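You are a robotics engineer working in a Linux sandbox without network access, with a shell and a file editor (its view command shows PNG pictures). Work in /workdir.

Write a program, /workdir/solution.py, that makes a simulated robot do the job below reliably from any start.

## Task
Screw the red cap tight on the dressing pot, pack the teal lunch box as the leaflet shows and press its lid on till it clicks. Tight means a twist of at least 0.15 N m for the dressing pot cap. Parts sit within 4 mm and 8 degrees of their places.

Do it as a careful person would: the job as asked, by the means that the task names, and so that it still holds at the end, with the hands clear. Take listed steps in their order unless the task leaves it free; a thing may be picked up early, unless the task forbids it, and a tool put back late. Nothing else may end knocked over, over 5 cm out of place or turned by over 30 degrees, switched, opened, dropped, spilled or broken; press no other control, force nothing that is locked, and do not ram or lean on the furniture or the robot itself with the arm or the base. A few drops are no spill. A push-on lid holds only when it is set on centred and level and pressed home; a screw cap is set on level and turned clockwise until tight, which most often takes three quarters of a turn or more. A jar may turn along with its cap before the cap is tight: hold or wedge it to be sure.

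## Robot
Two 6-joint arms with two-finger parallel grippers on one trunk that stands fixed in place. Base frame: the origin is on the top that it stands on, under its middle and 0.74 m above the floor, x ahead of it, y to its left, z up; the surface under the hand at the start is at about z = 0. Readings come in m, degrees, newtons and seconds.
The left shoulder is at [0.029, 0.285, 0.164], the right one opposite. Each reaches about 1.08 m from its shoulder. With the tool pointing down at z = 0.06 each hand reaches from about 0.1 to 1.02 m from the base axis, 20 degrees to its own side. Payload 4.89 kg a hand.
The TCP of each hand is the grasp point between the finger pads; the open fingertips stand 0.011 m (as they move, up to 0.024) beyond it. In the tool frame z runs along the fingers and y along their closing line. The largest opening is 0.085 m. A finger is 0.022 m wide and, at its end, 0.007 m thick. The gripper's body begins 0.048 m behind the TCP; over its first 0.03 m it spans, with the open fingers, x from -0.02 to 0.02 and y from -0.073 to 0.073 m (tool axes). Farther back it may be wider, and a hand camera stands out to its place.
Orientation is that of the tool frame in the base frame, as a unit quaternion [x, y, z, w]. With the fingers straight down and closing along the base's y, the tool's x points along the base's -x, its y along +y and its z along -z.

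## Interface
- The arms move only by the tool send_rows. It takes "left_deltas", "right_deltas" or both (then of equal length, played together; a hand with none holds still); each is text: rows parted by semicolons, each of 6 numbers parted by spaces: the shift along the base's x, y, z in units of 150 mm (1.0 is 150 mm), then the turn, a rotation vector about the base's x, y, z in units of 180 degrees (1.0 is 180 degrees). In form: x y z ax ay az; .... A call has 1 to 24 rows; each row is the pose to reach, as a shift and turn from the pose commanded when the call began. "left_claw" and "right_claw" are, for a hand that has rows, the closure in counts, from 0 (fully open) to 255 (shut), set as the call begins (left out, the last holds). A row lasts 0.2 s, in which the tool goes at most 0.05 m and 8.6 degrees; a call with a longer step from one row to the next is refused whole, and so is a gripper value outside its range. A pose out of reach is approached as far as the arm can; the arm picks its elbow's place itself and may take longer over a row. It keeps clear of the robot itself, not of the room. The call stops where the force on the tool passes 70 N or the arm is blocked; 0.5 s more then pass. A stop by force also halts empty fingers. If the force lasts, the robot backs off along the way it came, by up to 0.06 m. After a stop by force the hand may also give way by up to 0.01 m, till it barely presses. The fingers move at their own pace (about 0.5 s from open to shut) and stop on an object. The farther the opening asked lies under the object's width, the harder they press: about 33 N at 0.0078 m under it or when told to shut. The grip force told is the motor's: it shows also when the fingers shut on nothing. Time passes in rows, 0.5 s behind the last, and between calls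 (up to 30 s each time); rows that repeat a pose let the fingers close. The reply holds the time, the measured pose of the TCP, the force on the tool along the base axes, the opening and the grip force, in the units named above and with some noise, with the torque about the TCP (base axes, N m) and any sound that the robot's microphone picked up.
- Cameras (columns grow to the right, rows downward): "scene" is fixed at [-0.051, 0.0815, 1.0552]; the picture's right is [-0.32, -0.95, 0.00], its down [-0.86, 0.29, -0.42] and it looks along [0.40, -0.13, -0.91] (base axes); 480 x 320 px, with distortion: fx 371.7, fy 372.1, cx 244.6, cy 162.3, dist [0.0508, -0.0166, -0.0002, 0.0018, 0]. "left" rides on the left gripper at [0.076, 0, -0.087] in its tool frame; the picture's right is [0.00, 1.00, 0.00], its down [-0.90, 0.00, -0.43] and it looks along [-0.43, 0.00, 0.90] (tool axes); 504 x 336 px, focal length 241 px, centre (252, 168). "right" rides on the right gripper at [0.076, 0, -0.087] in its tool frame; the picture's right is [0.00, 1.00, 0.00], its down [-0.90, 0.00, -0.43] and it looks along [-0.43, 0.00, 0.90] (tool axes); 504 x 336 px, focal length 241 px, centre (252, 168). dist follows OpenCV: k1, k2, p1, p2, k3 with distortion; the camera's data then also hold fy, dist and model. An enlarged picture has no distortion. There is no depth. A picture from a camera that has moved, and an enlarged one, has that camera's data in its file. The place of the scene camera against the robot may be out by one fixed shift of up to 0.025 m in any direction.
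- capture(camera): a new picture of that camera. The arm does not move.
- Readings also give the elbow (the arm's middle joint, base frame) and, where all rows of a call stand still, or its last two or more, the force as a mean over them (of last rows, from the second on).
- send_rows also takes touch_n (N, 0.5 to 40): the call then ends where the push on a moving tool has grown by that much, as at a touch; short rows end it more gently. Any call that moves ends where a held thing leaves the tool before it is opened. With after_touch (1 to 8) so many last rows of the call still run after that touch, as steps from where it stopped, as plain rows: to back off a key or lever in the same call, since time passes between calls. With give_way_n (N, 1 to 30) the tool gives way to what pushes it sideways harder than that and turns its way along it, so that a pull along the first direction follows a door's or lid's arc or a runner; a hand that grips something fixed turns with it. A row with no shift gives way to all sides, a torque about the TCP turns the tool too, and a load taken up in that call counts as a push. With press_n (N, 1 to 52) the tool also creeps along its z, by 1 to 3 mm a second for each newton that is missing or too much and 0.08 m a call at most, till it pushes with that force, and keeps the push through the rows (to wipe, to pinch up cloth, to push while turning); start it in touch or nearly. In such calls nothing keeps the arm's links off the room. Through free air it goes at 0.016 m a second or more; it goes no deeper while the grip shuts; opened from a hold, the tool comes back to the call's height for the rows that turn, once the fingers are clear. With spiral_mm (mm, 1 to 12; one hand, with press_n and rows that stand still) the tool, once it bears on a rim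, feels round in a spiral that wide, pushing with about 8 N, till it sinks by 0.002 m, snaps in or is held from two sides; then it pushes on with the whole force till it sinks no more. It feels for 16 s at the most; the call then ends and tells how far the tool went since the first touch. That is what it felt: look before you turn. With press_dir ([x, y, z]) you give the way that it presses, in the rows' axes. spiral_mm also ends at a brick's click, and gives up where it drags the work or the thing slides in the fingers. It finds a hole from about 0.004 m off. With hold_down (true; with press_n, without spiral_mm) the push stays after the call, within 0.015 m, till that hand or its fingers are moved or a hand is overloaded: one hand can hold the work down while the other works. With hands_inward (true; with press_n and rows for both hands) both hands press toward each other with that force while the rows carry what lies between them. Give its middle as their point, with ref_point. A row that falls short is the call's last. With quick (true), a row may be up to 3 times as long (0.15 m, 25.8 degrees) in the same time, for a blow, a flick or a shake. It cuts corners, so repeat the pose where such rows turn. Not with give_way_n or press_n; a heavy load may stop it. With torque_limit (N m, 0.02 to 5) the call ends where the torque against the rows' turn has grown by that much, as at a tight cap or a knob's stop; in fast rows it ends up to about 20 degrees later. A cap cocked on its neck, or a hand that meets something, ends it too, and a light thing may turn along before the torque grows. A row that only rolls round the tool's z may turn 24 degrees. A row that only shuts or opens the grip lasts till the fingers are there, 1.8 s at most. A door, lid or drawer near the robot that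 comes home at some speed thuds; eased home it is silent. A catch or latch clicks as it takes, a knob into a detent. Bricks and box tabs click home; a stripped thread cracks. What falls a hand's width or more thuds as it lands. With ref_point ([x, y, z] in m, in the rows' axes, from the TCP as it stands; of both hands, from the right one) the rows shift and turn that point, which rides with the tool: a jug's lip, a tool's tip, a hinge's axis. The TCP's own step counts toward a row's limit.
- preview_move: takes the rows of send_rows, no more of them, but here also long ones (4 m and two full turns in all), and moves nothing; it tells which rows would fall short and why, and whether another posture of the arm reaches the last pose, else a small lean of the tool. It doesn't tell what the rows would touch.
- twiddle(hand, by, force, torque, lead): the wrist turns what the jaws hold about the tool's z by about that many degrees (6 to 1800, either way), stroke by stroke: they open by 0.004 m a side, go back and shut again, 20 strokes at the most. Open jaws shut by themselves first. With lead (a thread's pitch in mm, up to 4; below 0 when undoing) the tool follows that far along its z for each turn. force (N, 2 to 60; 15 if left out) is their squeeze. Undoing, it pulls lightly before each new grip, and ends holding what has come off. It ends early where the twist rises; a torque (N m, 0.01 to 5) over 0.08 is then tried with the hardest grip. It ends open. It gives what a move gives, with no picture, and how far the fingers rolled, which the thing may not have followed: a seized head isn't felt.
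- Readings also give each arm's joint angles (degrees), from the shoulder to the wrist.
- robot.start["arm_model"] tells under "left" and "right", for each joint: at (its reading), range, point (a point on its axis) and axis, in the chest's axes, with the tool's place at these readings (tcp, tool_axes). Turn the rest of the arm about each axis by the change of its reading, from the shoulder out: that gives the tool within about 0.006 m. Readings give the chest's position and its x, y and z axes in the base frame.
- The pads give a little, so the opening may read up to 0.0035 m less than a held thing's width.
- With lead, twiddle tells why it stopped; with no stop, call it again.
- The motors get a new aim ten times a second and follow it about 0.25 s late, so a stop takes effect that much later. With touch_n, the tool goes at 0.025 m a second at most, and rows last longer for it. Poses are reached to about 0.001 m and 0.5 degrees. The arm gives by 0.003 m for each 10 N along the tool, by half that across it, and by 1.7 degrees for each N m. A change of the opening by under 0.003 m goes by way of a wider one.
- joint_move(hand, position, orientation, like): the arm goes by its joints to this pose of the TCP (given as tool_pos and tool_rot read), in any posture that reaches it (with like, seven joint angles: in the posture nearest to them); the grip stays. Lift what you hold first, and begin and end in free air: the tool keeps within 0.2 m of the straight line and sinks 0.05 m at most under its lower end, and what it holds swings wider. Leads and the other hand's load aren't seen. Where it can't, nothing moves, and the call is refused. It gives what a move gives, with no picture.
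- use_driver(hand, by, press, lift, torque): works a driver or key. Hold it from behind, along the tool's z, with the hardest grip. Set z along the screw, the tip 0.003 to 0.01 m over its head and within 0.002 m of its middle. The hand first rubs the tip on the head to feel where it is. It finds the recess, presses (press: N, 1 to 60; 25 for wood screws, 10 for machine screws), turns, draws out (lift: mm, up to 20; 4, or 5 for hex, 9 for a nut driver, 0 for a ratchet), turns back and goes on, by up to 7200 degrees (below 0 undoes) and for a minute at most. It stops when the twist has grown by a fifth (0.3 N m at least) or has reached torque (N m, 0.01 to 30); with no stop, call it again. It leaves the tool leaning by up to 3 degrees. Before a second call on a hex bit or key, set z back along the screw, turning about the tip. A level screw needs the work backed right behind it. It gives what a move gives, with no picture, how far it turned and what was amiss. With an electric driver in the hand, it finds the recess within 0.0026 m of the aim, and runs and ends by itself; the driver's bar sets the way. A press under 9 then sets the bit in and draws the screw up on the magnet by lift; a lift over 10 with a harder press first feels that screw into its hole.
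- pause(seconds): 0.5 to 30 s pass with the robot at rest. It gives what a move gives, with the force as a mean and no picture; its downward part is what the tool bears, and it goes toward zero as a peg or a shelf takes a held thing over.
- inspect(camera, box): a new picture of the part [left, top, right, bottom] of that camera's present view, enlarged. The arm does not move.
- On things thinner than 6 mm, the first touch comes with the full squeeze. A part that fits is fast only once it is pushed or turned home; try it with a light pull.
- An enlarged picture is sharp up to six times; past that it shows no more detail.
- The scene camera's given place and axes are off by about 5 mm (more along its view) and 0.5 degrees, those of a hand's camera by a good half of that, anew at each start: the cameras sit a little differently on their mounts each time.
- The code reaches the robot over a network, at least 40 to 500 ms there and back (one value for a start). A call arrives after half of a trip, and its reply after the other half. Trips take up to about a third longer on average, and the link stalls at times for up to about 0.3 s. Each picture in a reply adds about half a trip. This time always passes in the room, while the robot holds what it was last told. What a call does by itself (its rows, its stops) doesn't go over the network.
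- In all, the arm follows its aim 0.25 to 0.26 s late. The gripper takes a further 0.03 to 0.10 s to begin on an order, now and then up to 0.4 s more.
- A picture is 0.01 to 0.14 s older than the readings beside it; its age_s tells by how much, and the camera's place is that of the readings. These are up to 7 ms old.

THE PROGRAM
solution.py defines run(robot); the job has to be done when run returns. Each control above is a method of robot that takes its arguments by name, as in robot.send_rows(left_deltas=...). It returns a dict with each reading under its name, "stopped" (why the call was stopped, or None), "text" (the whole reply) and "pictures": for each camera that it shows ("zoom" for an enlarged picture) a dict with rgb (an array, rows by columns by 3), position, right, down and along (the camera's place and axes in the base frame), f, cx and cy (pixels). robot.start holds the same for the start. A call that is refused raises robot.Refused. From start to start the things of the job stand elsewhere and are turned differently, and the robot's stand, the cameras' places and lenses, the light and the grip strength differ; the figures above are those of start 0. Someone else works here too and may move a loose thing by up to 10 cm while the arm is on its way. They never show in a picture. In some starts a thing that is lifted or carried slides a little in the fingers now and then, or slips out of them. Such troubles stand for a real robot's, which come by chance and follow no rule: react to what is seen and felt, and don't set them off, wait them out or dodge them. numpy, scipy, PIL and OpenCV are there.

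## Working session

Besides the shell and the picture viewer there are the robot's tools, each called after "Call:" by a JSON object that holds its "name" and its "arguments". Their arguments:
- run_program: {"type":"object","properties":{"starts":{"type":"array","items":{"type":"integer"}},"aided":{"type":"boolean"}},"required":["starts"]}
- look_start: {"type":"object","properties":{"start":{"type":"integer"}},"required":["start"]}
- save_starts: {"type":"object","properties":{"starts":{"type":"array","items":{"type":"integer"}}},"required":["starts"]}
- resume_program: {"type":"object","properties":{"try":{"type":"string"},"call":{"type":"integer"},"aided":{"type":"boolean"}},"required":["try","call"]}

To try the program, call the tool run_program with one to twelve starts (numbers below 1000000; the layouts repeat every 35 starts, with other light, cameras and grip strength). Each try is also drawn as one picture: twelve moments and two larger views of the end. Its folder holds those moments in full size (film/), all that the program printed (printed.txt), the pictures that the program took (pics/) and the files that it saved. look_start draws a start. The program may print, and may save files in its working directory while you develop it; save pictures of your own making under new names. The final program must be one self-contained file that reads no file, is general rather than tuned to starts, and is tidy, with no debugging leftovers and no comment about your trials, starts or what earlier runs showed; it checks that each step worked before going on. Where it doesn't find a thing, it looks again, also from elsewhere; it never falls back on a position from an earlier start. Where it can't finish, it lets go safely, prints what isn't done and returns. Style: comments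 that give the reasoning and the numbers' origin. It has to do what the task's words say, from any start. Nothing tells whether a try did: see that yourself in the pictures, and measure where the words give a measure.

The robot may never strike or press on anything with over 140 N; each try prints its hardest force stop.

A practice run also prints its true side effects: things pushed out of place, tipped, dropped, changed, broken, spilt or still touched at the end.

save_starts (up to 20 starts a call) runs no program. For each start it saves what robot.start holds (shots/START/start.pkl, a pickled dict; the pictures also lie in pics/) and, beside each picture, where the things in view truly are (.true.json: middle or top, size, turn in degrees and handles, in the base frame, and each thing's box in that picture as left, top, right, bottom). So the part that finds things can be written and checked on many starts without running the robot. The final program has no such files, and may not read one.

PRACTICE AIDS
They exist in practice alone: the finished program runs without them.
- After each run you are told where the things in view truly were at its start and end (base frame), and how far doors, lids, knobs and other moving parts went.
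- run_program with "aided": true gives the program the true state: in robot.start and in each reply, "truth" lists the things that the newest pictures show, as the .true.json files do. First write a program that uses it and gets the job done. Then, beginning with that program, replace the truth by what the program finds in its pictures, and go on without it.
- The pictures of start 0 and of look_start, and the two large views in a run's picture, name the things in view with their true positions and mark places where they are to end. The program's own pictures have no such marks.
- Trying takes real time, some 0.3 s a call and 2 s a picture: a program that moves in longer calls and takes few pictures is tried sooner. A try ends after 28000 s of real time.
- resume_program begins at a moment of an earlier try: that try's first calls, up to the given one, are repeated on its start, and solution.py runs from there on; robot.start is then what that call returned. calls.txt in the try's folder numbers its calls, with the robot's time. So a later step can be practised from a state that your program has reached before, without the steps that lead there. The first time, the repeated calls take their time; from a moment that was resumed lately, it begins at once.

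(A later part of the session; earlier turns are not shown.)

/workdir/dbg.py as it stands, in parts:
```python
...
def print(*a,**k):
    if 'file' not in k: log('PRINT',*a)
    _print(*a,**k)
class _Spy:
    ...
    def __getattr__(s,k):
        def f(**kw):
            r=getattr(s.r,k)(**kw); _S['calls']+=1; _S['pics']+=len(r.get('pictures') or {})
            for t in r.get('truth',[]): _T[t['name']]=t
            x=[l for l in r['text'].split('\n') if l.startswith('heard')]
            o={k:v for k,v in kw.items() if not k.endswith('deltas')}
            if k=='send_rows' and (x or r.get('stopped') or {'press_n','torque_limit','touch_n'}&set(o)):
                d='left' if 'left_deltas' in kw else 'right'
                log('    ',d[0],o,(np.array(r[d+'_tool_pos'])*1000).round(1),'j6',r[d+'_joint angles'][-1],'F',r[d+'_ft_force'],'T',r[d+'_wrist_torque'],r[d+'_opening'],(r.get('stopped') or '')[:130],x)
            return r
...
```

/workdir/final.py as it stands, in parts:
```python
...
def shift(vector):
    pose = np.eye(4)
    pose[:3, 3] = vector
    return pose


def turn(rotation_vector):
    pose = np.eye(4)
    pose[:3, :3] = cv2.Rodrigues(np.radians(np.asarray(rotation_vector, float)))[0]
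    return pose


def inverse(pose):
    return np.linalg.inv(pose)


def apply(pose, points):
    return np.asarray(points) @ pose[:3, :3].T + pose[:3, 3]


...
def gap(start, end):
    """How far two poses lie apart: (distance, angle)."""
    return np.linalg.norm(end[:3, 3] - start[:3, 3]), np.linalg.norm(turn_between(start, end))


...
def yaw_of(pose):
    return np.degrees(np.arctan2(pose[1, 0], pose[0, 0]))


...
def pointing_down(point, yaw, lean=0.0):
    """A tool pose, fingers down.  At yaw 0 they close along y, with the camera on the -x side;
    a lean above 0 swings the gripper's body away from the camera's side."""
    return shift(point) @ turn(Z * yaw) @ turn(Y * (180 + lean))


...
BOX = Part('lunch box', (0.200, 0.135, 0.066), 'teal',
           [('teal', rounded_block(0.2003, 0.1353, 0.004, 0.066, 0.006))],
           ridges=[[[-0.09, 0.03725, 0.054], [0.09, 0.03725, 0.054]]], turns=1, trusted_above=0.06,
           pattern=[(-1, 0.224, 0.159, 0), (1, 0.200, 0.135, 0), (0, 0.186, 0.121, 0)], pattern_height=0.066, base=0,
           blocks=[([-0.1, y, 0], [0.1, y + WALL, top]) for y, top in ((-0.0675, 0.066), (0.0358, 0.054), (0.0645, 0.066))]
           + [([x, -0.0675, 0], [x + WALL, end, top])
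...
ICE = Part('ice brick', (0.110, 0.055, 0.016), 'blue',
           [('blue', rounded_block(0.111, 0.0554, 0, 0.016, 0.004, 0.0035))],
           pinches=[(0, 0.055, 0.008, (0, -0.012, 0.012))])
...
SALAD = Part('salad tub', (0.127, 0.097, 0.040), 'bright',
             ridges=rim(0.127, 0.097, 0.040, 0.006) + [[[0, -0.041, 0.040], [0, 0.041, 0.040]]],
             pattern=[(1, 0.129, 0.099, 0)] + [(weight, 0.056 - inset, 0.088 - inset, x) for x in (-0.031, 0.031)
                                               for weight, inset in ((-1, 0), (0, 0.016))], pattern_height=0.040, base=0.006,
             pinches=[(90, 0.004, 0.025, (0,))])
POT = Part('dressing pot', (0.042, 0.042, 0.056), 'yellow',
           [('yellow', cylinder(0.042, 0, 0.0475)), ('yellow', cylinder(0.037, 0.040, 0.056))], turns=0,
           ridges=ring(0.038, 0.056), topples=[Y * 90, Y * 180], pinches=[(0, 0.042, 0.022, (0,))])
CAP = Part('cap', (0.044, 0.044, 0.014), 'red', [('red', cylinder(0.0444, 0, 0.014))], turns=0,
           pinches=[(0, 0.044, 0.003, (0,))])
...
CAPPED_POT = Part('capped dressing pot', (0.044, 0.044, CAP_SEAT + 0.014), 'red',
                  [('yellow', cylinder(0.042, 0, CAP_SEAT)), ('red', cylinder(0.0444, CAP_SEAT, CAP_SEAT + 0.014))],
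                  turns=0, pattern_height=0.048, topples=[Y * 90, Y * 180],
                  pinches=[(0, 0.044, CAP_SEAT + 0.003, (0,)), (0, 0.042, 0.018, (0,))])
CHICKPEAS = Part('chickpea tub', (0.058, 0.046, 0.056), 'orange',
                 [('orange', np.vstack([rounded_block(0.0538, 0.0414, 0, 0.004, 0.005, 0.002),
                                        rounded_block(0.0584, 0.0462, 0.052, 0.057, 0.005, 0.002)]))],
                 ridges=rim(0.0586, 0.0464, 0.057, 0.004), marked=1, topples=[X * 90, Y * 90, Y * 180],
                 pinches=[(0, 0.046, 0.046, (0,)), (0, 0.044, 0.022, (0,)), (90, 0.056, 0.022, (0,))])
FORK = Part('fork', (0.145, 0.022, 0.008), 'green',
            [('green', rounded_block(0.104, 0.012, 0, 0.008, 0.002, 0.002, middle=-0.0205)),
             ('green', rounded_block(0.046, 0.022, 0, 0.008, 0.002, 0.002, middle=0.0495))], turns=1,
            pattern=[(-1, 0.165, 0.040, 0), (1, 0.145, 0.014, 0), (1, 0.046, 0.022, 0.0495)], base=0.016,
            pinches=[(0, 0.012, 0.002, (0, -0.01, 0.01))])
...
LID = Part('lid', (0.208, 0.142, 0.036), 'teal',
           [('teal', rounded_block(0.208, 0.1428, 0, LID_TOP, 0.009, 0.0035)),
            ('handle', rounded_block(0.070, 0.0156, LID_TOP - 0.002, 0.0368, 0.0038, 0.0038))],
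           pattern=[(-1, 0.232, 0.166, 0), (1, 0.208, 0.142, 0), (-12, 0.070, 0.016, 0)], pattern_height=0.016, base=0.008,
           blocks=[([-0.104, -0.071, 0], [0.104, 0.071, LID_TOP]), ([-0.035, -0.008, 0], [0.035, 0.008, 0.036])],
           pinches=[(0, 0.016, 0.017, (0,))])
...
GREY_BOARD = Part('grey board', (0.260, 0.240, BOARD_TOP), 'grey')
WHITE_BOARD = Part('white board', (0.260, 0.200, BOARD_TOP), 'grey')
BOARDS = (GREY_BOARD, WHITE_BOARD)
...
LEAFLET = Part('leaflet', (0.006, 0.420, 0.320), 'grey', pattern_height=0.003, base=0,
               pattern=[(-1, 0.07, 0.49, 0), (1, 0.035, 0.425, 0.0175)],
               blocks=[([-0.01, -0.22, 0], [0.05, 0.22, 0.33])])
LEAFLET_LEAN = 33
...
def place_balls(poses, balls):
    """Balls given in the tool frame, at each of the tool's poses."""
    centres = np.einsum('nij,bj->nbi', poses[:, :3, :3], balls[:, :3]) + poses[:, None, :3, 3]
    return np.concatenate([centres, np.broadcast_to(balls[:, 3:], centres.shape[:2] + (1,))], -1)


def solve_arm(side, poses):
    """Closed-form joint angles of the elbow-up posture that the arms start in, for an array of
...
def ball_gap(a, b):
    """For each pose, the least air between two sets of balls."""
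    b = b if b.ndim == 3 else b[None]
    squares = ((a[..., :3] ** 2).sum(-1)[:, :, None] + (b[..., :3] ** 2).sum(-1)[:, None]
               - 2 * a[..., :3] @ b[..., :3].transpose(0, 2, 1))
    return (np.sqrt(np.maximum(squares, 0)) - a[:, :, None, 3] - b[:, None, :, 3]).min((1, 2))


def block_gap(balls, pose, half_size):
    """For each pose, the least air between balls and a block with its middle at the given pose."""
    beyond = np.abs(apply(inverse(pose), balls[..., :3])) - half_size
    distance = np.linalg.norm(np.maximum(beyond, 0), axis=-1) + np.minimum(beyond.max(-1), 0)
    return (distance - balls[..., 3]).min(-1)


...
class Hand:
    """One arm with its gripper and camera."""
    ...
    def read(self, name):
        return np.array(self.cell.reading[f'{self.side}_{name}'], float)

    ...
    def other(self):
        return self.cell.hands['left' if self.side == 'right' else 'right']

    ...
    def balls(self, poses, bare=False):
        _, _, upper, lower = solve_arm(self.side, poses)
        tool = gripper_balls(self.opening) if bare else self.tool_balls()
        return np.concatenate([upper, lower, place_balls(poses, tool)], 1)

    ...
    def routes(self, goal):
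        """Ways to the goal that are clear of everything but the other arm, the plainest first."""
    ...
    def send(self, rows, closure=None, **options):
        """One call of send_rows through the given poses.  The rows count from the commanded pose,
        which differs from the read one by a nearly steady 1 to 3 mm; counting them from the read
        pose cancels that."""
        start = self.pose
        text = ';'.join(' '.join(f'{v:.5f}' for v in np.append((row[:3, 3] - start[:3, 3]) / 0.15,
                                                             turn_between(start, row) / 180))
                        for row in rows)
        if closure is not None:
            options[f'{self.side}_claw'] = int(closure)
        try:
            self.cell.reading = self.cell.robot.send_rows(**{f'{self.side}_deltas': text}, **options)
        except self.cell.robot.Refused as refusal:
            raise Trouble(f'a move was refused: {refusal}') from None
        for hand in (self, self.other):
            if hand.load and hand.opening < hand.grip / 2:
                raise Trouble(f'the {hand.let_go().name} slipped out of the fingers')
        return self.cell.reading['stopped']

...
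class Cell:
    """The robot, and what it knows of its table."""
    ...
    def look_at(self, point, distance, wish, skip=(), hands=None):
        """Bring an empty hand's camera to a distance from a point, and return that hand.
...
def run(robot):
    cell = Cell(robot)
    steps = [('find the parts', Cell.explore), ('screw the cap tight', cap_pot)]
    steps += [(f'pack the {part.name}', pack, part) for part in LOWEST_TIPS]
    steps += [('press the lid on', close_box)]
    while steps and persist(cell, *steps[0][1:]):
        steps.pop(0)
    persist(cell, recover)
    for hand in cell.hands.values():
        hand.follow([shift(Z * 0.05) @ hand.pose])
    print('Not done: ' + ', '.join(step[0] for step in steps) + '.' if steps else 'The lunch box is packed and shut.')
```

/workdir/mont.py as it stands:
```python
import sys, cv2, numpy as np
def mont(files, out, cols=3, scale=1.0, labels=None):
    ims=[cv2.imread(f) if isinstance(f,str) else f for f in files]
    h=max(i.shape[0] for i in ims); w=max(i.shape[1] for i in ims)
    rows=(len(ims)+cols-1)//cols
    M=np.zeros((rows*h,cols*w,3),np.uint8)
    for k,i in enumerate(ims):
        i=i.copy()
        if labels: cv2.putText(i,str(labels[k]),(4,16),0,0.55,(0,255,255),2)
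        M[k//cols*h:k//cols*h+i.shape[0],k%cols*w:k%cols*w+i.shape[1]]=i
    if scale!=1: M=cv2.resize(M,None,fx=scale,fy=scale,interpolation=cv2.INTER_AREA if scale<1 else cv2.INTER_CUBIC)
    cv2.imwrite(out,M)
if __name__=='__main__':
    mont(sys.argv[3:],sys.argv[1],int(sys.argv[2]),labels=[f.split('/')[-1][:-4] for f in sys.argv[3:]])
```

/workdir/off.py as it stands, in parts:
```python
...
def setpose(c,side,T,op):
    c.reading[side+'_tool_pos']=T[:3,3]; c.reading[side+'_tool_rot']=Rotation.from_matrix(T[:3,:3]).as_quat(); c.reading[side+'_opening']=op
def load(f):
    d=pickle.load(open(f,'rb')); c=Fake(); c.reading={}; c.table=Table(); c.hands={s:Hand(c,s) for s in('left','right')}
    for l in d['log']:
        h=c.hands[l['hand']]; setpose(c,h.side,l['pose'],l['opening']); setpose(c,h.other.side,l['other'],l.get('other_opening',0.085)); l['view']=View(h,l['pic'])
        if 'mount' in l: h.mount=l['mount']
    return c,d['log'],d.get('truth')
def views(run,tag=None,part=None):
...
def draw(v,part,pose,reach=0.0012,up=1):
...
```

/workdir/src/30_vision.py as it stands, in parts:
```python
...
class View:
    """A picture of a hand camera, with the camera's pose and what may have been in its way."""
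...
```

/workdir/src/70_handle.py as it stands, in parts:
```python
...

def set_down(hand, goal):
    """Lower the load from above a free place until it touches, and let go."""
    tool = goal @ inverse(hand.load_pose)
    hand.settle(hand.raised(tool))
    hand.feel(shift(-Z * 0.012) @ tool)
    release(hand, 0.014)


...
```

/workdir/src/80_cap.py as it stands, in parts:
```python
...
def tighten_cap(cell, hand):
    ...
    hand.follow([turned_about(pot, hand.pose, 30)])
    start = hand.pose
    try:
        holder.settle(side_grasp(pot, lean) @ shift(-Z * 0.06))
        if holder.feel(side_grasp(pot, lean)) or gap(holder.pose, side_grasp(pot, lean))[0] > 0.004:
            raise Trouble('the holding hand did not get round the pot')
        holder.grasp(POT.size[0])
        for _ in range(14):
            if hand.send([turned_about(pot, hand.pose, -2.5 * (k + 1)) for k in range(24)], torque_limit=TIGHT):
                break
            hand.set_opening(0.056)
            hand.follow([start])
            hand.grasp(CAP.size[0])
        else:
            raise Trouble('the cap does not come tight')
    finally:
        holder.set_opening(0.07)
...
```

```bash
cd /workdir; tail -n +10 runs/019_start3/log.txt | cut -c1-230 | head -50; echo; tail -n +10 runs/019_start5/log.txt | cut -c1-200 | grep -v "touch_n" | head -40
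```

```text
[ 79 p 46 t129] examine dressing pot at [ 134. -155.   28.] err [0.1 0.7 0. ] tilt 0.0/0 dyaw -0.0 sh [0.89 0.92] n [159 160] doubt 0.3
[ 79 p 46 t129] stand_pot right (np.int64(50), 160)
[ 85 p 50 t135] examine cap at [ 99. -72.   7.] err [-0.6  0.5  0. ] tilt 0.0/0 dyaw -0.0 sh [0.85 0.92] n [116 120] doubt 0.4
[ 85 p 50 t135] pick cap right cost -1.3 lean 0 open 0.068 tool yaw 148 goal [ 0.134 -0.155  0.   ]
[ 92 p 51 t143]      r {'touch_n': 5} [ 97.7 -72.4  26.2] j6 -86.3 F [0.2, -0.4, -0.5] T [0.0, 0.03, 0.01] 0.0679  []
[ 92 p 51 t148] feel False off [-1.6 -0.4  1. ] last fit cap at [ 99. -72.   7.] err [-0.7 -0.   0. ] tilt 0.0/0 dyaw 0.0 sh [0.97] n [120] doubt 0.2
[ 94 p 51 t151] pick grip 0.0447 20.6
[ 96 p 52 t154] in hand cap at [ 134. -156.  112.] err [-0.1  0.5  2.3] tilt 0.3/1 dyaw 0.0 moved [ 0.8  0.5 -2. ] [-0.1 -0.1  0. ] sh [0.95] [91]
[101 p 53 t158]      r {'touch_n': 4} [ 134.9 -153.8   77.5] j6 -5.0 F [0.5, -0.4, 0.7] T [0.0, 0.02, 0.03] 0.0447 stopped in row 6 (right hand): the force on the tool changed by as much as was asked; the commanded pose now lies o
[101 p 53 t159] feel True off [-0.5 -0.2  6. ] last fit dressing pot at [ 134. -155.   28.] err [-0.1  1.2  0. ] tilt 0.0/1 dyaw -0.0 sh [0.92] n [101] doubt 0.2
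[102 p 53 t159]      r {'press_n': 12} [ 134.4 -155.1   74.9] j6 154.6 F [-1.4, -1.7, 12.2] T [-0.02, 0.02, 0.0] 0.0447  []
[107 p 53 t173]      r {'press_n': 12} [ 136.4 -153.8   72. ] j6 155.5 F [0.8, 1.7, 9.8] T [-0.02, 0.01, 0.01] 0.0438  []
[112 p 53 t186]      r {'press_n': 12} [ 134.6 -153.5   71.5] j6 155.1 F [1.1, -0.4, 10.7] T [-0.02, -0.09, 0.04] 0.0437  []
[117 p 53 t200]      r {'press_n': 12} [ 135.4 -154.1   70.8] j6 55.1 F [-0.9, -0.1, 11.4] T [-0.07, 0.05, 0.04] 0.044  []
[122 p 53 t211] find_meeting [0.412 0.13  0.19 ] yaw 60 lean 90
[126 p 54 t220] PRINT Setback: the pot has not come along with its cap.
[126 p 54 t220] set_aside cap
[127 p 55 t220] in hand cap at [412. 128. 244.] err [-0.8  0.7  0.9] tilt 0.2/1 dyaw -0.0 moved [ 0.9  0.6 -1.6] [-0.1 -0.1 -0. ] sh [0.87] [85]
[132 p 55 t228]      r {'touch_n': 4} [380.3  68.8  72.2] j6 133.3 F [-0.4, 0.2, 0.5] T [0.01, -0.02, -0.01] 0.0438 stopped in row 12 (right hand): the force on the tool changed by as much as was asked; the commanded pose now lies
[132 p 55 t231] feel True off [ 1.  -0.7 60.5] last fit cap at [412. 128. 244.] err [ 32.2  57.7 189.9] tilt 0.2/0 dyaw -0.0 sh [0.87] n [85] doubt 1.2
[134 p 55 t233] overview 
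[152 p 64 t263] examine dressing pot at [377.  68.  29.] err [-3.2 -1.   0.9] tilt 11.0/0 dyaw -0.0 sh [0.81 0.68] n [63 57] doubt 1.0
[152 p 64 t263] relocate dressing pot
[152 p 64 t263] PRINT Setback: no hand can take the dressing pot where it lies.
[159 p 68 t276] examine dressing pot at [378.  67.  27.] err [-2.2 -1.7 -1.2] tilt 11.0/0 dyaw 0.0 sh [0.69 0.77] n [55 66] doubt 1.5
[159 p 68 t276] relocate dressing pot
[159 p 68 t276] PRINT Setback: no hand can take the dressing pot where it lies.
[166 p 72 t287] examine dressing pot at [380.  69.  28.] err [-0.4 -0.1  0. ] tilt 0.0/0 dyaw -0.0 sh [0.91 1.  ] n [53 37] doubt 1.9
[166 p 72 t287] stand_pot left (np.int64(80), 160)
[173 p 76 t294] examine cap at [380.  70.  55.] err [0.  0.6 1.1] tilt 1.5/0 dyaw -0.0 sh [1. 1.] n [120  89] doubt 0.3
[173 p 76 t294] relocate cap
[173 p 76 t294] PRINT Setback: no hand can take the cap where it lies.
[179 p 80 t303] examine dressing pot at [377.  68.  29.] err [-3.3 -1.   1.2] tilt 10.2/0 dyaw 0.0 sh [0.55 0.83] n [69 59] doubt 1.5
[179 p 80 t303] relocate dressing pot
[179 p 80 t303] PRINT Setback: no hand can take the dressing pot where it lies.
[185 p 84 t314] examine dressing pot at [379.  73.  29.] err [-1.5  4.1  1.5] tilt 10.3/0 dyaw -0.0 sh [0.65 0.85] n [55 55] doubt 1.1
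[185 p 84 t314] relocate dressing pot
[185 p 84 t314] PRINT Setback: no hand can take the dressing pot where it lies.
[187 p 84 t320] PRINT Not done: screw the cap tight, pack the ice brick, pack the salad tub, pack the capped dressing pot, pack the chickpea tub, pack the fork, press the lid on.

[ 81 p 46 t128] examine dressing pot at [ 165. -156.   28.] err [0.9 0.6 0. ] tilt 0.0/0 dyaw 0.0 sh [0.96 0.96] n [155 159] doubt 0.3
[ 81 p 46 t128] stand_pot right (np.int64(50), 160)
[ 89 p 50 t146] examine cap at [ 104. -289.    7.] err [0.  0.1 0. ] tilt 0.0/0 dyaw 0.0 sh [1. 1.] n [120 114] doubt 0.2
[ 89 p 50 t146] relocate cap
[ 89 p 50 t146] pick cap right cost -1.1 lean 30 open 0.068 tool yaw -88 goal [ 0.36 -0.45  0.  ]
[ 96 p 51 t163] feel False off [ 1.  -0.3 -0.4] last fit cap at [ 105. -289.    7.] err [0.7 0.1 0. ] tilt 0.0/0 dyaw -0.0 sh [1.] n [120] doubt 0.2
[ 98 p 51 t166] pick grip 0.044 20.5
[102 p 52 t177] in hand cap at [ 360. -451.   96.] err [ 0.4 -1.2  2.5] tilt 3.0/1 dyaw -0.0 moved [ 0.1  0.1 -3. ] [-0.1 -3.2 -0. ] sh [0.74, 0.76, 0.76, 0.76, 0.74, 0.74] [96]
[106 p 52 t185] feel True off [-0.1  1.  14.7] last fit cap at [ 359. -448.   90.] err [-0.5 -0.9 83.3] tilt 57.5/0 dyaw 0.0 sh [0.74] n [98] doubt 1.1
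[114 p 56 t193] examine cap at [ 360. -447.    7.] err [ 0.5 -0.2 -0. ] tilt 0.0/0 dyaw 0.0 sh [1. 1.] n [111 108] doubt 0.3
[114 p 56 t193] pick cap right cost -4.5 lean 0 open 0.068 tool yaw 171 goal [ 0.165 -0.156  0.   ]
[122 p 57 t210] feel False off [0.5 0.3 0.4] last fit cap at [ 359. -447.    7.] err [-0.   0.1  0. ] tilt 0.0/0 dyaw -0.0 sh [1.] n [120] doubt 0.1
[124 p 57 t213] pick grip 0.0442 0.0
[127 p 58 t221] in hand cap at [ 164. -156.  114.] err [-0.2  0.1 -0.1] tilt 1.5/1 dyaw 0.0 moved [ 0.2  0.1 -0.5] [ 0.  -1.4  0. ] sh [0.91] [90]
[132 p 59 t226] feel True off [-0.5  0.5  4.9] last fit dressing pot at [ 165. -156.   28.] err [ 1.6  0.8 -0. ] tilt 0.0/1 dyaw 0.0 sh [0.96] n [110] doubt 0.2
[133 p 59 t226]      r {'press_n': 12} [ 166.  -155.1   74.4] j6 149.6 F [-1.2, 0.3, 11.2] T [0.02, 0.01, 0.01] 0.0442  []
[138 p 59 t239]      r {'press_n': 12} [ 166.3 -154.6   73.3] j6 150.0 F [1.2, -1.3, 12.7] T [-0.07, -0.03, 0.01] 0.0437  []
[143 p 59 t252]      r {'press_n': 12} [ 164.3 -155.4   72.2] j6 150.3 F [-2.4, 1.4, 11.3] T [0.07, 0.08, 0.06] 0.0441  []
[148 p 59 t266]      r {'press_n': 12} [ 164.7 -154.7   69.3] j6 50.1 F [0.1, 1.3, 12.0] T [-0.04, 0.0, 0.06] 0.0439  []
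[153 p 59 t278] find_meeting [0.335 0.11  0.19 ] yaw 60 lean 90
[155 p 59 t283] PRINT Setback: there is no clear way for the left hand.
[155 p 59 t283] set_aside capped dressing pot
[156 p 60 t283] in hand capped dressing pot at [336. 111. 219.] err [0.  1.1 1.1] tilt 0.6/0 dyaw -0.0 moved [-0.9  0.1 -0.9] [-0.  -0.7  0. ] sh [0.75] [100]
[161 p 60 t294] feel True off [ 0.9 -0.3 13. ] last fit capped dressing pot at [336. 111. 219.] err [155.  242.1 191.1] tilt 0.6/0 dyaw -0.0 sh [0.75] n [100] doubt 1.2
[169 p 64 t302] examine capped dressing pot at [ 181. -131.   28.] err [-0.5  0.3 -0. ] tilt 0.0/0 dyaw 0.0 sh [0.88 0.98] n [113 109] doubt 0.4
[169 p 64 t302] pick capped dressing pot right cost -11.0 lean 0 open 0.068 tool yaw 40 goal None
[176 p 65 t313] feel False off [-0.7 -1.4 -0.7] last fit capped dressing pot at [ 181. -131.   28.] err [0.3 0.5 0. ] tilt 0.0/0 dyaw 0.0 sh [0.95] n [128] doubt 0.2
[178 p 65 t316] pick grip 0.0443 19.7
[178 p 65 t316] find_meeting [0.335 0.11  0.19 ] yaw 60 lean 90
[180 p 65 t320] PRINT Setback: there is no clear way for the left hand.
[180 p 65 t320] set_aside capped dressing pot
[181 p 66 t320] in hand capped dressing pot at [333. 110. 219.] err [ 0.4  0.2 -0.2] tilt 0.1/0 dyaw 0.0 moved [ 0.4  0.  -0.6] [ 0.  -0.4  0. ] sh [0.74, 0.76, 0.77, 0.77, 0.75, 0.68] [101]
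[186 p 66 t332] feel True off [-0.6  0.3 12.8] last fit capped dressing pot at [334. 112. 216.] err [215.5 -78.  188.1] tilt 3.7/0 dyaw -0.0 sh [0.68] n [102] doubt 3.5
[197 p 70 t350] examine capped dressing pot at [120. 189.  28.] err [ 0.7 -0.5  0. ] tilt 0.0/0 dyaw -0.0 sh [0.94 0.96] n [109 112] doubt 0.4
[197 p 70 t350] pick capped dressing pot right cost -10.7 lean 0 open 0.068 tool yaw 146 goal None
[206 p 71 t370] feel False off [-0.9 -0.5  0.6] last fit capped dressing pot at [119. 190.  28.] err [-0.3  0.1  0. ] tilt 0.0/0 dyaw 0.0 sh [0.95] n [128] doubt 0.2
[208 p 71 t373] pick grip 0.0436 19.9
[208 p 71 t373] find_meeting [0.395 0.11  0.19 ] yaw 60 lean 90
[210 p 71 t378] PRINT Setback: there is no clear way for the left hand.
[210 p 71 t378] set_aside capped dressing pot
```

```bash
cd /workdir && cat > t_t.py <<'E'
exec(open('off.py').read())
ims=[]
for r in sorted(glob.glob('runs/019*')):
    for v in views(r,'tighten_cap'):
        ims+=[draw(v,CAPPED_POT,v.things[CAPPED_POT])]
        print(v.things.keys(),v.focal)
mont(ims,'v/m.png',4,0.8)
E
python t_t.py; grep -h "find_meeting\|Setback" runs/019_start{4,10}/log.txt | cut -c1-150
```

```text
dict_keys([<__main__.Part object at 0x7f0fe8df37a0>, <__main__.Part object at 0x7f0fe870ec50>, <__main__.Part object at 0x7f0fe8dbae90>, <__main__.Part object at 0x7f0fe8dbb390>, <__main__.Part object at 0x7f0fe8735260>, <__main__.Part object at 0x7f0fe8735150>, <__main__.Part object at 0x7f0fe878c1a0>, <__main__.Part object at 0x7f0fe8de5910>]) 483.6
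dict_keys([<__main__.Part object at 0x7f0fe8df37a0>, <__main__.Part object at 0x7f0fe870ec50>, <__main__.Part object at 0x7f0fe8dbae90>, <__main__.Part object at 0x7f0fe8dbb390>, <__main__.Part object at 0x7f0fe8735260>, <__main__.Part object at 0x7f0fe8735150>, <__main__.Part object at 0x7f0fe878c1a0>, <__main__.Part object at 0x7f0fe8de5910>]) 499.5
dict_keys([<__main__.Part object at 0x7f0fe8df37a0>, <__main__.Part object at 0x7f0fe870ec50>, <__main__.Part object at 0x7f0fe8dbae90>, <__main__.Part object at 0x7f0fe8dbb390>, <__main__.Part object at 0x7f0fe8735260>, <__main__.Part object at 0x7f0fe8735150>, <__main__.Part object at 0x7f0fe878c1a0>, <__main__.Part object at 0x7f0fe8de5910>]) 490.5
dict_keys([<__main__.Part object at 0x7f0fe8df37a0>, <__main__.Part object at 0x7f0fe870ec50>, <__main__.Part object at 0x7f0fe8dbae90>, <__main__.Part object at 0x7f0fe8dbb390>, <__main__.Part object at 0x7f0fe8735260>, <__main__.Part object at 0x7f0fe8735150>, <__main__.Part object at 0x7f0fe878c1a0>, <__main__.Part object at 0x7f0fe8de5910>]) 497.5
[143 p 59 t262] find_meeting [ 0.36  -0.272  0.19 ] yaw -80 lean 90
[145 p 59 t267] PRINT Setback: there is no clear way for the right hand.
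[170 p 65 t310] find_meeting [0.36  0.128 0.19 ] yaw 40 lean 90
[173 p 65 t318] PRINT Setback: there is no clear way for the left hand.
[196 p 71 t353] find_meeting [0.42  0.028 0.19 ] yaw 60 lean 90
[198 p 71 t356] PRINT Setback: there is no clear way for the left hand.
[221 p 77 t386] find_meeting [0.42  0.028 0.19 ] yaw 60 lean 90
[223 p 77 t391] PRINT Setback: there is no clear way for the left hand.
[246 p 83 t424] find_meeting [0.36  0.128 0.19 ] yaw 40 lean 90
[248 p 83 t428] PRINT Setback: there is no clear way for the left hand.
[271 p 89 t460] find_meeting [0.3   0.028 0.19 ] yaw 40 lean 90
[275 p 90 t469] PRINT Setback: the pot has not come along with its cap.
[124 p 53 t209] find_meeting [ 0.337 -0.157  0.19 ] yaw -80 lean 90
[126 p 53 t214] PRINT Setback: there is no clear way for the right hand.
[150 p 59 t248] find_meeting [0.337 0.043 0.19 ] yaw 60 lean 90
[152 p 59 t255] PRINT Setback: there is no clear way for the left hand.
[175 p 65 t288] find_meeting [0.337 0.143 0.19 ] yaw 80 lean 90
[178 p 65 t296] PRINT Setback: there is no clear way for the left hand.
[205 p 71 t346] find_meeting [0.337 0.143 0.19 ] yaw 60 lean 90
[209 p 72 t354] PRINT Setback: the pot has not come along with its cap.
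[252 p 90 t425] PRINT Setback: the dressing pot is nowhere to be seen.
[299 p114 t497] PRINT Setback: the dressing pot is nowhere to be seen.
```

View /workdir/v/m.png

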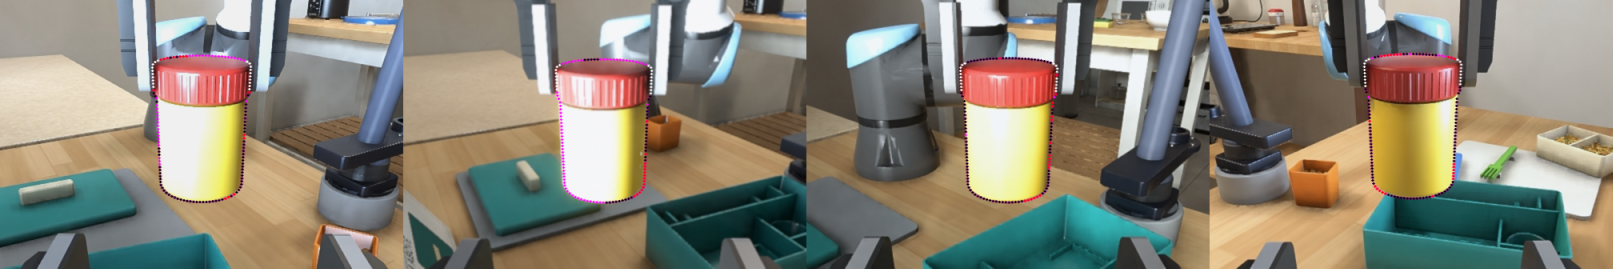

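```bash
cd /workdir && ls shots | tr '\n' ' '; python - <<'E'
import json,glob
f=sorted(glob.glob('/workdir/shots/0/pics/*.true.json')); print(f); print(json.dumps(json.load(open(f[0])))[:700])
import pickle; d=pickle.load(open('/workdir/shots/0/start.pkl','rb')); print(d.keys())
E
sed -n 120,400p v/starts.txt | grep -v "board\|leafle\|fork" | cut -c1-75 | awk '{$1=$1};1' | sed 's/\[0\.[0-9]*, 0\.[0-9]*, 0\.[0-9]*\] \(-\?[0-9.]* [0-9]*\)$/\1/' | grep -v "^[0-9]" | sort -s -k1,3 | cut -c1-60 | paste - - - | head -40
```

```text
0 1 10 11 12 13 14 15 16 17 18 19 2 20 21 22 3 4 5 6 7 8 9 ['/workdir/shots/0/pics/000_left.true.json', '/workdir/shots/0/pics/000_right.true.json', '/workdir/shots/0/pics/000_scene.true.json']
{"time_s": 0.0, "things": [{"name": "teal lunch box", "centre": [0.278, 0.027, 0.033], "size": [0.2, 0.135, 0.066], "yaw": -94.0, "tilt": 0, "foot_top_z": [0.0, 0.066]}, {"name": "ice brick", "centre": [0.169, 0.275, 0.015], "size": [0.11, 0.055, 0.016], "yaw": 69.0, "tilt": 8, "foot_top_z": [0.0, 0.029]}, {"name": "salad tub", "centre": [0.454, 0.272, 0.026], "size": [0.127, 0.097, 0.04], "yaw": 2.0, "tilt": 6, "foot_top_z": [0.0, 0.052], "box": [286, 0, 372, 102]}, {"name": "chickpea tub", "centre": [0.218, -0.131, 0.034], "size": [0.058, 0.046, 0.056], "yaw": 109.0, "tilt": 11, "foot_top_z": [0.0, 0.068]}, {"name": "dressing pot", "centre": [0.128, -0.235, 0.021], "size": [0.042, 0.042, 0
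dict_keys(['stopped', 'text', 'time', 'left_tool_pos', 'left_tool_rot', 'left_ft_force', 'left_wrist_torque', 'left_opening', 'left_grip_force', 'left_joint angles', 'left_elbow', 'right_tool_pos', 'right_tool_rot', 'right_ft_force', 'right_wrist_torque', 'right_opening', 'right_grip_force', 'right_joint angles', 'right_elbow', 'chest position', 'chest axes', 'pictures', 'arm_model'])
chickpea tub [0.129, -0.257, 0.028] 119.0 0	chickpea tub [0.138, 0.095, 0.028] 124.0 0	chickpea tub [0.147, -0.081, 0.028] -18.0 0
chickpea tub [0.164, -0.195, 0.034] -167.0 12	chickpea tub [0.164, -0.181, 0.028] -21.0 0	chickpea tub [0.191, -0.021, 0.028] -133.0 0
chickpea tub [0.197, -0.072, 0.033] 41.0 8	chickpea tub [0.204, 0.064, 0.028] -56.0 0	chickpea tub [0.231, -0.273, 0.036] 1.0 0
chickpea tub [0.263, -0.249, 0.036] 22.0 0	chickpea tub [0.396, 0.031, 0.028] -164.0 0	chickpea tub [0.409, -0.09, 0.028] -105.0 0
dressing pot [0.096, -0.111, 0.028] -75.0 0	dressing pot [0.129, -0.257, 0.028] -64.0 0	dressing pot [0.157, -0.089, 0.028] 175.0 0
dressing pot [0.176, -0.029, 0.028] -154.0 0	dressing pot [0.176, -0.164, 0.021] -84.0 90	dressing pot [0.228, -0.448, 0.028] -39.0 0
dressing pot [0.235, -0.36, 0.036] -32.0 0	dressing pot [0.259, -0.431, 0.021] -2.0 90	dressing pot [0.334, -0.221, 0.032] 13.0 14
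dressing pot [0.358, -0.477, 0.028] -178.0 0	dressing pot [0.442, -0.065, 0.028] -114.0 0	dressing pot cap [0.225, -0.35, 0.007] 61.0 0
dressing pot cap [0.223, -0.158, 0.012] -167.0 1	dressing pot cap [0.231, -0.361, 0.015] -67.0 0	dressing pot cap [0.254, -0.39, 0.014] -178.0 19
dressing pot cap [0.169, -0.253, 0.007] 25.0 0	dressing pot cap [0.143, -0.224, 0.007] 134.0 0	dressing pot cap [0.406, -0.488, 0.007] 83.0 0
dressing pot cap [0.244, -0.326, 0.007] 99.0 0	dressing pot cap [0.412, -0.049, 0.015] 1.0 0	dressing pot cap [0.022, -0.255, 0.007] 36.0 0
dressing pot cap [0.228, -0.389, 0.015] -146.0 2	dressing pot cap [0.197, -0.092, 0.007] -179.0 0	grey lunch box b [0.356, -0.165, 0.004] -90.0 0
grey lunch box b [0.356, -0.265, 0.004] -90.0 0	grey lunch box b [0.356, -0.315, 0.004] -90.0 0	grey lunch box b [0.356, -0.265, 0.004] -90.0 0
grey lunch box b [0.356, -0.165, 0.004] -90.0 0	grey lunch box b [0.359, -0.361, 0.004] -89.0 0	grey lunch box b [0.356, -0.315, 0.004] -90.0 0
grey lunch box b [0.356, -0.149, 0.004] -87.0 0	grey lunch box b [0.353, -0.164, 0.004] -87.0 0	grey lunch box b [0.306, -0.215, 0.004] -90.0 0
grey lunch box b [0.354, -0.301, 0.004] -86.0 0	grey lunch box b [0.356, -0.365, 0.004] -90.0 0	grey lunch box b [0.356, -0.265, 0.004] -90.0 0
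ice brick [0.042, 0.234, 0.008] -157.0 0	ice brick [0.049, 0.168, 0.008] -92.0 0	ice brick [0.05, 0.212, 0.008] -55.0 0
ice brick [0.113, 0.185, 0.012] -125.0 5	ice brick [0.132, 0.077, 0.008] -26.0 0	ice brick [0.177, 0.103, 0.013] -125.0 5
ice brick [0.22, 0.241, 0.015] 26.0 7	ice brick [0.223, 0.102, 0.016] -77.0 0	ice brick [0.226, 0.177, 0.016] 43.0 8
ice brick [0.227, 0.431, 0.016] -116.0 0	ice brick [0.229, 0.176, 0.016] 179.0 0	ice brick [0.346, 0.2, 0.016] 6.0 0
lunch box lid [0.371, -0.206, 0.026] 176.0 0	lunch box lid [0.396, -0.265, 0.026] -90.0 0	lunch box lid [0.396, -0.315, 0.026] -90.0 0
lunch box lid [0.396, -0.265, 0.026] -90.0 0	lunch box lid [0.404, -0.222, 0.026] -178.0 4	lunch box lid [0.407, -0.469, 0.026] 76.0 0
lunch box lid [0.396, -0.315, 0.026] -90.0 0	lunch box lid [0.396, -0.147, 0.026] -87.0 0	lunch box lid [0.382, -0.207, 0.026] 84.0 0
lunch box lid [0.298, -0.359, 0.025] 22.0 4	lunch box lid [0.394, -0.298, 0.026] -86.0 0	lunch box lid [0.389, -0.433, 0.026] 98.0 0
lunch box lid [0.4, -0.341, 0.025] -174.0 4	salad tub [0.367, 0.335, 0.028] -60.0 0	salad tub [0.378, 0.391, 0.028] 1.0 0
salad tub [0.389, 0.057, 0.02] 14.0 0	salad tub [0.391, 0.443, 0.028] -140.0 0	salad tub [0.406, 0.171, 0.028] 83.0 0
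salad tub [0.415, 0.417, 0.028] 173.0 0	salad tub [0.417, 0.112, 0.028] -99.0 0	salad tub [0.418, 0.302, 0.028] 19.0 0
salad tub [0.446, 0.305, 0.027] 94.0 8	salad tub [0.455, 0.349, 0.028] -173.0 0	salad tub [0.464, 0.432, 0.028] 135.0 0
salad tub [0.496, 0.209, 0.027] -120.0 6	teal lunch box [0.378, -0.007, 0.033] 59.0 0	teal lunch box [0.384, -0.048, 0.033] 98.0 0
teal lunch box [0.345, 0.026, 0.033] -88.0 0	teal lunch box [0.374, 0.11, 0.033] -73.0 0	teal lunch box [0.208, -0.101, 0.033] -3.0 0
teal lunch box [0.373, -0.055, 0.033] -109.0 0	teal lunch box [0.375, 0.114, 0.033] 131.0 0	teal lunch box [0.219, 0.091, 0.033] 162.0 0
teal lunch box [0.189, 0.056, 0.033] 23.0 0	teal lunch box [0.25, -0.032, 0.033] 87.0 0	teal lunch box [0.377, -0.106, 0.033] -171.0 0
teal lunch box [0.219, 0.016, 0.033] 81.0 0	white lunch box [0.329, 0.295, 0.008] -100.0 0	white lunch box [0.297, 0.263, 0.008] -96.0 0
white lunch box [0.349, 0.203, 0.008] -95.0 0	white lunch box [0.278, 0.28, 0.008] -94.0 0	white lunch box [0.354, 0.368, 0.008] -84.0 0
white lunch box [0.356, 0.15, 0.008] -90.0 0	white lunch box [0.335, 0.356, 0.008] -98.0 0	white lunch box [0.309, 0.297, 0.008] -89.0 0
white lunch box [0.352, 0.25, 0.008] -86.0 0	white lunch box [0.348, 0.124, 0.008] -99.0 0	white lunch box [0.356, 0.25, 0.008] -90.0 0
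```

```bash
cd /workdir && cat > sim.py <<'E'
# kinematic stand-in: perfect motion, perfect sight; tests the planning only
exec(open('off.py').read())
import collections
def rest(part,xy,yaw,boards,lying=False):
    R=turn(Z*yaw)@(turn(Y*90) if lying else np.eye(4))@shift(-part.middle); P=apply(R,part.hull); R[2,3]-=P[:,2].min(); P=apply(R,part.hull); P=P[P[:,2]<0.002]
    P=np.vstack([P*s+P.mean(0)*(1-s) for s in np.linspace(0,1,12)]); W=P+[*xy,0]
    h=np.max([(np.abs(apply(inverse(b),W)[:,:2])<q.size[:2]/2).all(1)*0.008 for q,b in boards.items()],0)
    from scipy.optimize import linprog
    r=linprog([1,0,0],A_ub=-np.c_[np.ones(len(P)),P[:,:2]],b_ub=-h,bounds=[(None,None)]*3).x
    return shift([*xy,r[0]])@turn(np.degrees([r[2],-r[1],0]))@R
def layout(seed):
    g=np.random.default_rng(seed); u=g.uniform
    while True:
        ly=u(-0.1,0.1); lx=g.choice([0.606,0.606,0.56]); P={}
        P[LEAFLET]=shift([lx-0.09,ly,0])@turn(Y*LEAFLET_LEAN)
        B={GREY_BOARD:shift([lx-0.25,ly-0.265,0])@turn(Z*u(-4,4)),WHITE_BOARD:shift([lx-0.25-u(0,.03),ly+0.25+u(0,.03),0])@turn(Z*u(-10,5))}; P.update(B)
        P[BOX]=shift([u(0.18,0.385),ly+u(-.06,.07),0])@turn(Z*u(0,360))
        P[FORK]=B[WHITE_BOARD]@shift([-0.024,0,0.016])@turn(-Z*90)
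        def free(p,T):
            b=place_balls(T[None],p.balls)*[1,1,0,1]
            if ball_gap(b,np.array([[0,0,0,.07],[.06,.42,0,.1],[.06,-.42,0,.1]]))[0]<0.01 or (b[0,:,0]+b[0,:,3]).max()>lx-0.09 and np.abs(b[0,:,1]-ly).min()<0.23: return False
            return all(block_gap(b,shift(U[:3,3]*[1,1,0])@turn(Z*yaw_of(U)),q.size/2*[1,1,9])[0]>0.012 for q,U in P.items() if q not in(LEAFLET,*BOARDS) and q is not p)
        if not free(BOX,P[BOX]) or min(block_gap(place_balls(P[BOX][None],BOX.balls)*[1,1,0,1],U,q.size/2)[0] for q,U in B.items())<0: continue
        R={LID:(.3,.43,ly-.42,ly-.2),SALAD:(.36,.5,ly+.15,ly+.37),ICE:(.04,.35,ly+.1,ly+.36),CHICKPEAS:(.06,.42,-.35,.1),POT:(0,.46,-.48,-.03),CAP:(.02,.42,-.49,-.05)}
        for p,(a,b,c,d) in R.items():
            for _ in range(100):
                T=rest(p,(u(a,b),u(c,d)),u(0,360),B,p in(POT,) and u()<0.2 or p is CHICKPEAS and u()<0.1)
                if free(p,T): P[p]=T; break
            else: break
        else: return P
class Robot:
    class Refused(Exception): pass
    def __init__(s):
        s.rows=0; s.start={'stopped':None,'text':'snap','time':0}; s.least=9
        for side,y in(('left',.24),('right',-.24)): setpose(Fake_(s.start),side,pointing_down([.32,y,.38],0),0.085); s.start[side+'_grip_force']=0; s.start[side+'_wrist_torque']=[0,0,0.4]; s.start[side+'_ft_force']=[0,0,0]
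    def pause(s,**k): return s.start
    def send_rows(s,**k):
        side='left' if 'left_deltas' in k else 'right'; h=s.cell.hands[side]; T0=h.pose; Ts=[]
        for row in k[side+'_deltas'].split(';'):
            v=np.array(row.split(),float); T=turn(v[3:]*180)@T0; T[:3,3]=T0[:3,3]+v[:3]*0.15; Ts.append(T)
        s.rows+=len(Ts)+3; assert len(Ts)<=24
        for a,b in zip([T0]+Ts,Ts):
            d,an=gap(a,b); assert d<=0.05 and (an<=8.6 or d<0.001 and an<=24),(d,an)
        op=h.opening if side+'_claw' not in k else 0.085*(1-k[side+'_claw']/255)
        setpose(s.cell,side,Ts[-1],op); s.start['stopped']='torque' if 'torque_limit' in k else None
        if not solve_arm(side,np.array(Ts))[1].all(): EV.append('OUT OF REACH '+where())
        return s.start
class Fake_:
    def __init__(s,r): s.reading=r
def where():
    import inspect; return '<'.join(f.function for f in inspect.stack(0)[2:9] if f.function not in('w','send','persist','run','<module>','one','send_rows'))
class Fit:
    def __init__(s,part,views,guess,*a,**k): s.part,s.pose,s.share,s.shares,s.doubt=part,guess,1.0,np.ones(2),np.zeros(6)
Hand.picture=lambda s,p=None:View(s)
def _grasp(s,w): s.cell.reading[s.side+'_opening']=w; s.grip=w
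Hand.grasp=_grasp
_feel=Hand.feel
def feel(s,goal,force=4):
    if s.load and 'set_down' in where2(): goal=shift(Z*0.012)@goal
    return _feel(s,goal,force)
def where2():
    import inspect; return [f.function for f in inspect.stack(0)[1:4]]
Hand.feel=feel
def locate(s,part):
    pose=s.table.poses[part]; p=apply(pose,part.middle)
    for k in range(2): s.look_at(p,0.18+0.8*part.radius,lambda a,d:0,(part,))
    return pose
Cell.locate=locate
_rel=relocate
def relocate(c,p,*a,**k): EV.append('reloc '+p.name); return _rel(c,p,*a,**k)
def one(seed,verbose=False):
    global EV,CELL_
    EV=[]; r=Robot(); out=[]
    def explore(c): r.cell=c; c.table.poses=layout(seed); globals()['CELL_']=c
    Cell.explore=explore
    def pr(t): 
        import traceback; e=sys.exc_info()[1]
        EV.append(t+(' @'+'>'.join(f.name for f in traceback.extract_tb(e.__traceback__)[1:]) if e else ''))
    globals()['print']=pr
    t0=time.time()
    try: run(r)
    finally: del globals()['print']
    return EV,r.rows*0.2,time.time()-t0
if __name__=='__main__' and len(sys.argv)>1:
    ok=0;n=0
    for seed in range(int(sys.argv[1]),int(sys.argv[2])):
        ev,t,cpu=one(seed); good='packed and shut' in ev[-1]; ok+=good; n+=1
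        ev=[e.replace('Setback: ','!') for e in ev if 'packed and shut' not in e]; C=collections.Counter(ev)
        if any(not e.startswith('reloc') for e in ev) or len(sys.argv)>3: print(seed,'ok' if good else 'FAIL',f'{t:.0f}s cpu {cpu:.0f}',[f'{v}x {k[:130]}' for k,v in C.items()],flush=True)
    print(ok,'of',n)
E
export OMP_NUM_THREADS=1 OPENBLAS_NUM_THREADS=1; timeout 500 python sim.py 0 6 v
```

```text
0 ok 302s cpu 18 ['1x reloc cap']
1 ok 412s cpu 23 ['4x !there is no clear way for the right hand. @cap_pot>tighten_cap>go']
2 ok 341s cpu 19 ['1x reloc dressing pot', '1x reloc cap']
3 ok 332s cpu 14 ['1x !there is no clear way for the right hand. @cap_pot>tighten_cap>go']
4 ok 337s cpu 19 ['2x !there is no clear way for the left hand. @cap_pot>tighten_cap>go']
5 ok 318s cpu 15 ['1x reloc cap']
6 of 6
```

```bash
cd /workdir && cat > t_m.py <<'E'
import sys; sys.argv=sys.argv[:1]
exec(open('sim.py').read())
_go=Hand.go
def go(s,goal,then=(),other_stays=False):
    if other_stays:
        o=s.other.balls(s.other.pose[None]); ways=list(s.routes(goal))
        EV.append(f"end {ball_gap(s.balls(goal[None]),o).round(3)} now {ball_gap(s.balls(s.pose[None]),o).round(3)} ways {[round(float(ball_gap(s.balls(w),o).min()),3) for w in ways]} {s.pose[:3,3].round(2)}->{goal[:3,3].round(2)}")
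    return _go(s,goal,then,other_stays)
Hand.go=go
for seed in(1,3,4):
    for e in one(seed)[0]:
        if e.startswith('end'): print(seed,e)
E
export OMP_NUM_THREADS=1 OPENBLAS_NUM_THREADS=1; python t_m.py
```

```text
1 end [0.067] now [0.191] ways [-0.081, -0.072, -0.081, -0.072, -0.079, -0.067, -0.079, -0.07, -0.074, -0.078] [-0.08 -0.18  0.25]->[ 0.43 -0.4   0.21]
1 end [0.067] now [0.222] ways [-0.072, -0.077, -0.072, -0.077, -0.077, -0.081, -0.074, -0.085, -0.07, -0.048] [-0.08 -0.18  0.25]->[ 0.39 -0.3   0.21]
1 end [0.067] now [0.193] ways [-0.07, -0.075, -0.07, -0.075, -0.07, -0.079, -0.088, -0.084, -0.079, -0.064] [-0.08 -0.18  0.25]->[ 0.37 -0.16  0.21]
1 end [0.067] now [0.222] ways [-0.072, -0.077, -0.072, -0.077, -0.077, -0.081, -0.074, -0.085, -0.07, -0.048] [-0.08 -0.18  0.25]->[ 0.39 -0.3   0.21]
1 end [0.067] now [0.121] ways [0.067, 0.026, 0.041, 0.067, 0.026, 0.041, 0.067, 0.026, 0.042, 0.061, 0.02, 0.039, 0.05, 0.011, 0.023] [0.32 0.32 0.25]->[0.31 0.2  0.21]
3 end [0.067] now [0.233] ways [-0.068, -0.077, -0.068, -0.077, -0.071, -0.079, -0.084, -0.08, -0.076, -0.06] [-0.08 -0.18  0.25]->[ 0.47 -0.38  0.21]
3 end [0.067] now [0.161] ways [0.067, 0.043, 0.067, 0.043, 0.067, 0.043, 0.061, 0.042, 0.05, 0.024] [0.44 0.28 0.25]->[0.51 0.1  0.21]
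4 end [0.067] now [0.097] ways [0.016, -0.015, 0.016, -0.015, 0.015, -0.016, -0.05, 0.013, -0.016, -0.05, 0.009, -0.017, -0.052] [0.32 0.24 0.38]->[0.51 0.2  0.21]
4 end [0.067] now [0.097] ways [0.016, -0.015, 0.016, -0.015, 0.015, -0.016, -0.05, 0.013, -0.016, -0.05, 0.009, -0.017, -0.052] [0.32 0.24 0.38]->[0.51 0.2  0.21]
4 end [0.067] now [0.103] ways [0.066, 0.042, 0.043, 0.066, 0.042, 0.043, 0.066, 0.041, 0.043, 0.053, 0.038, 0.032, 0.047, 0.025, 0.025] [0.32 0.32 0.4 ]->[0.41 0.17 0.21]
```

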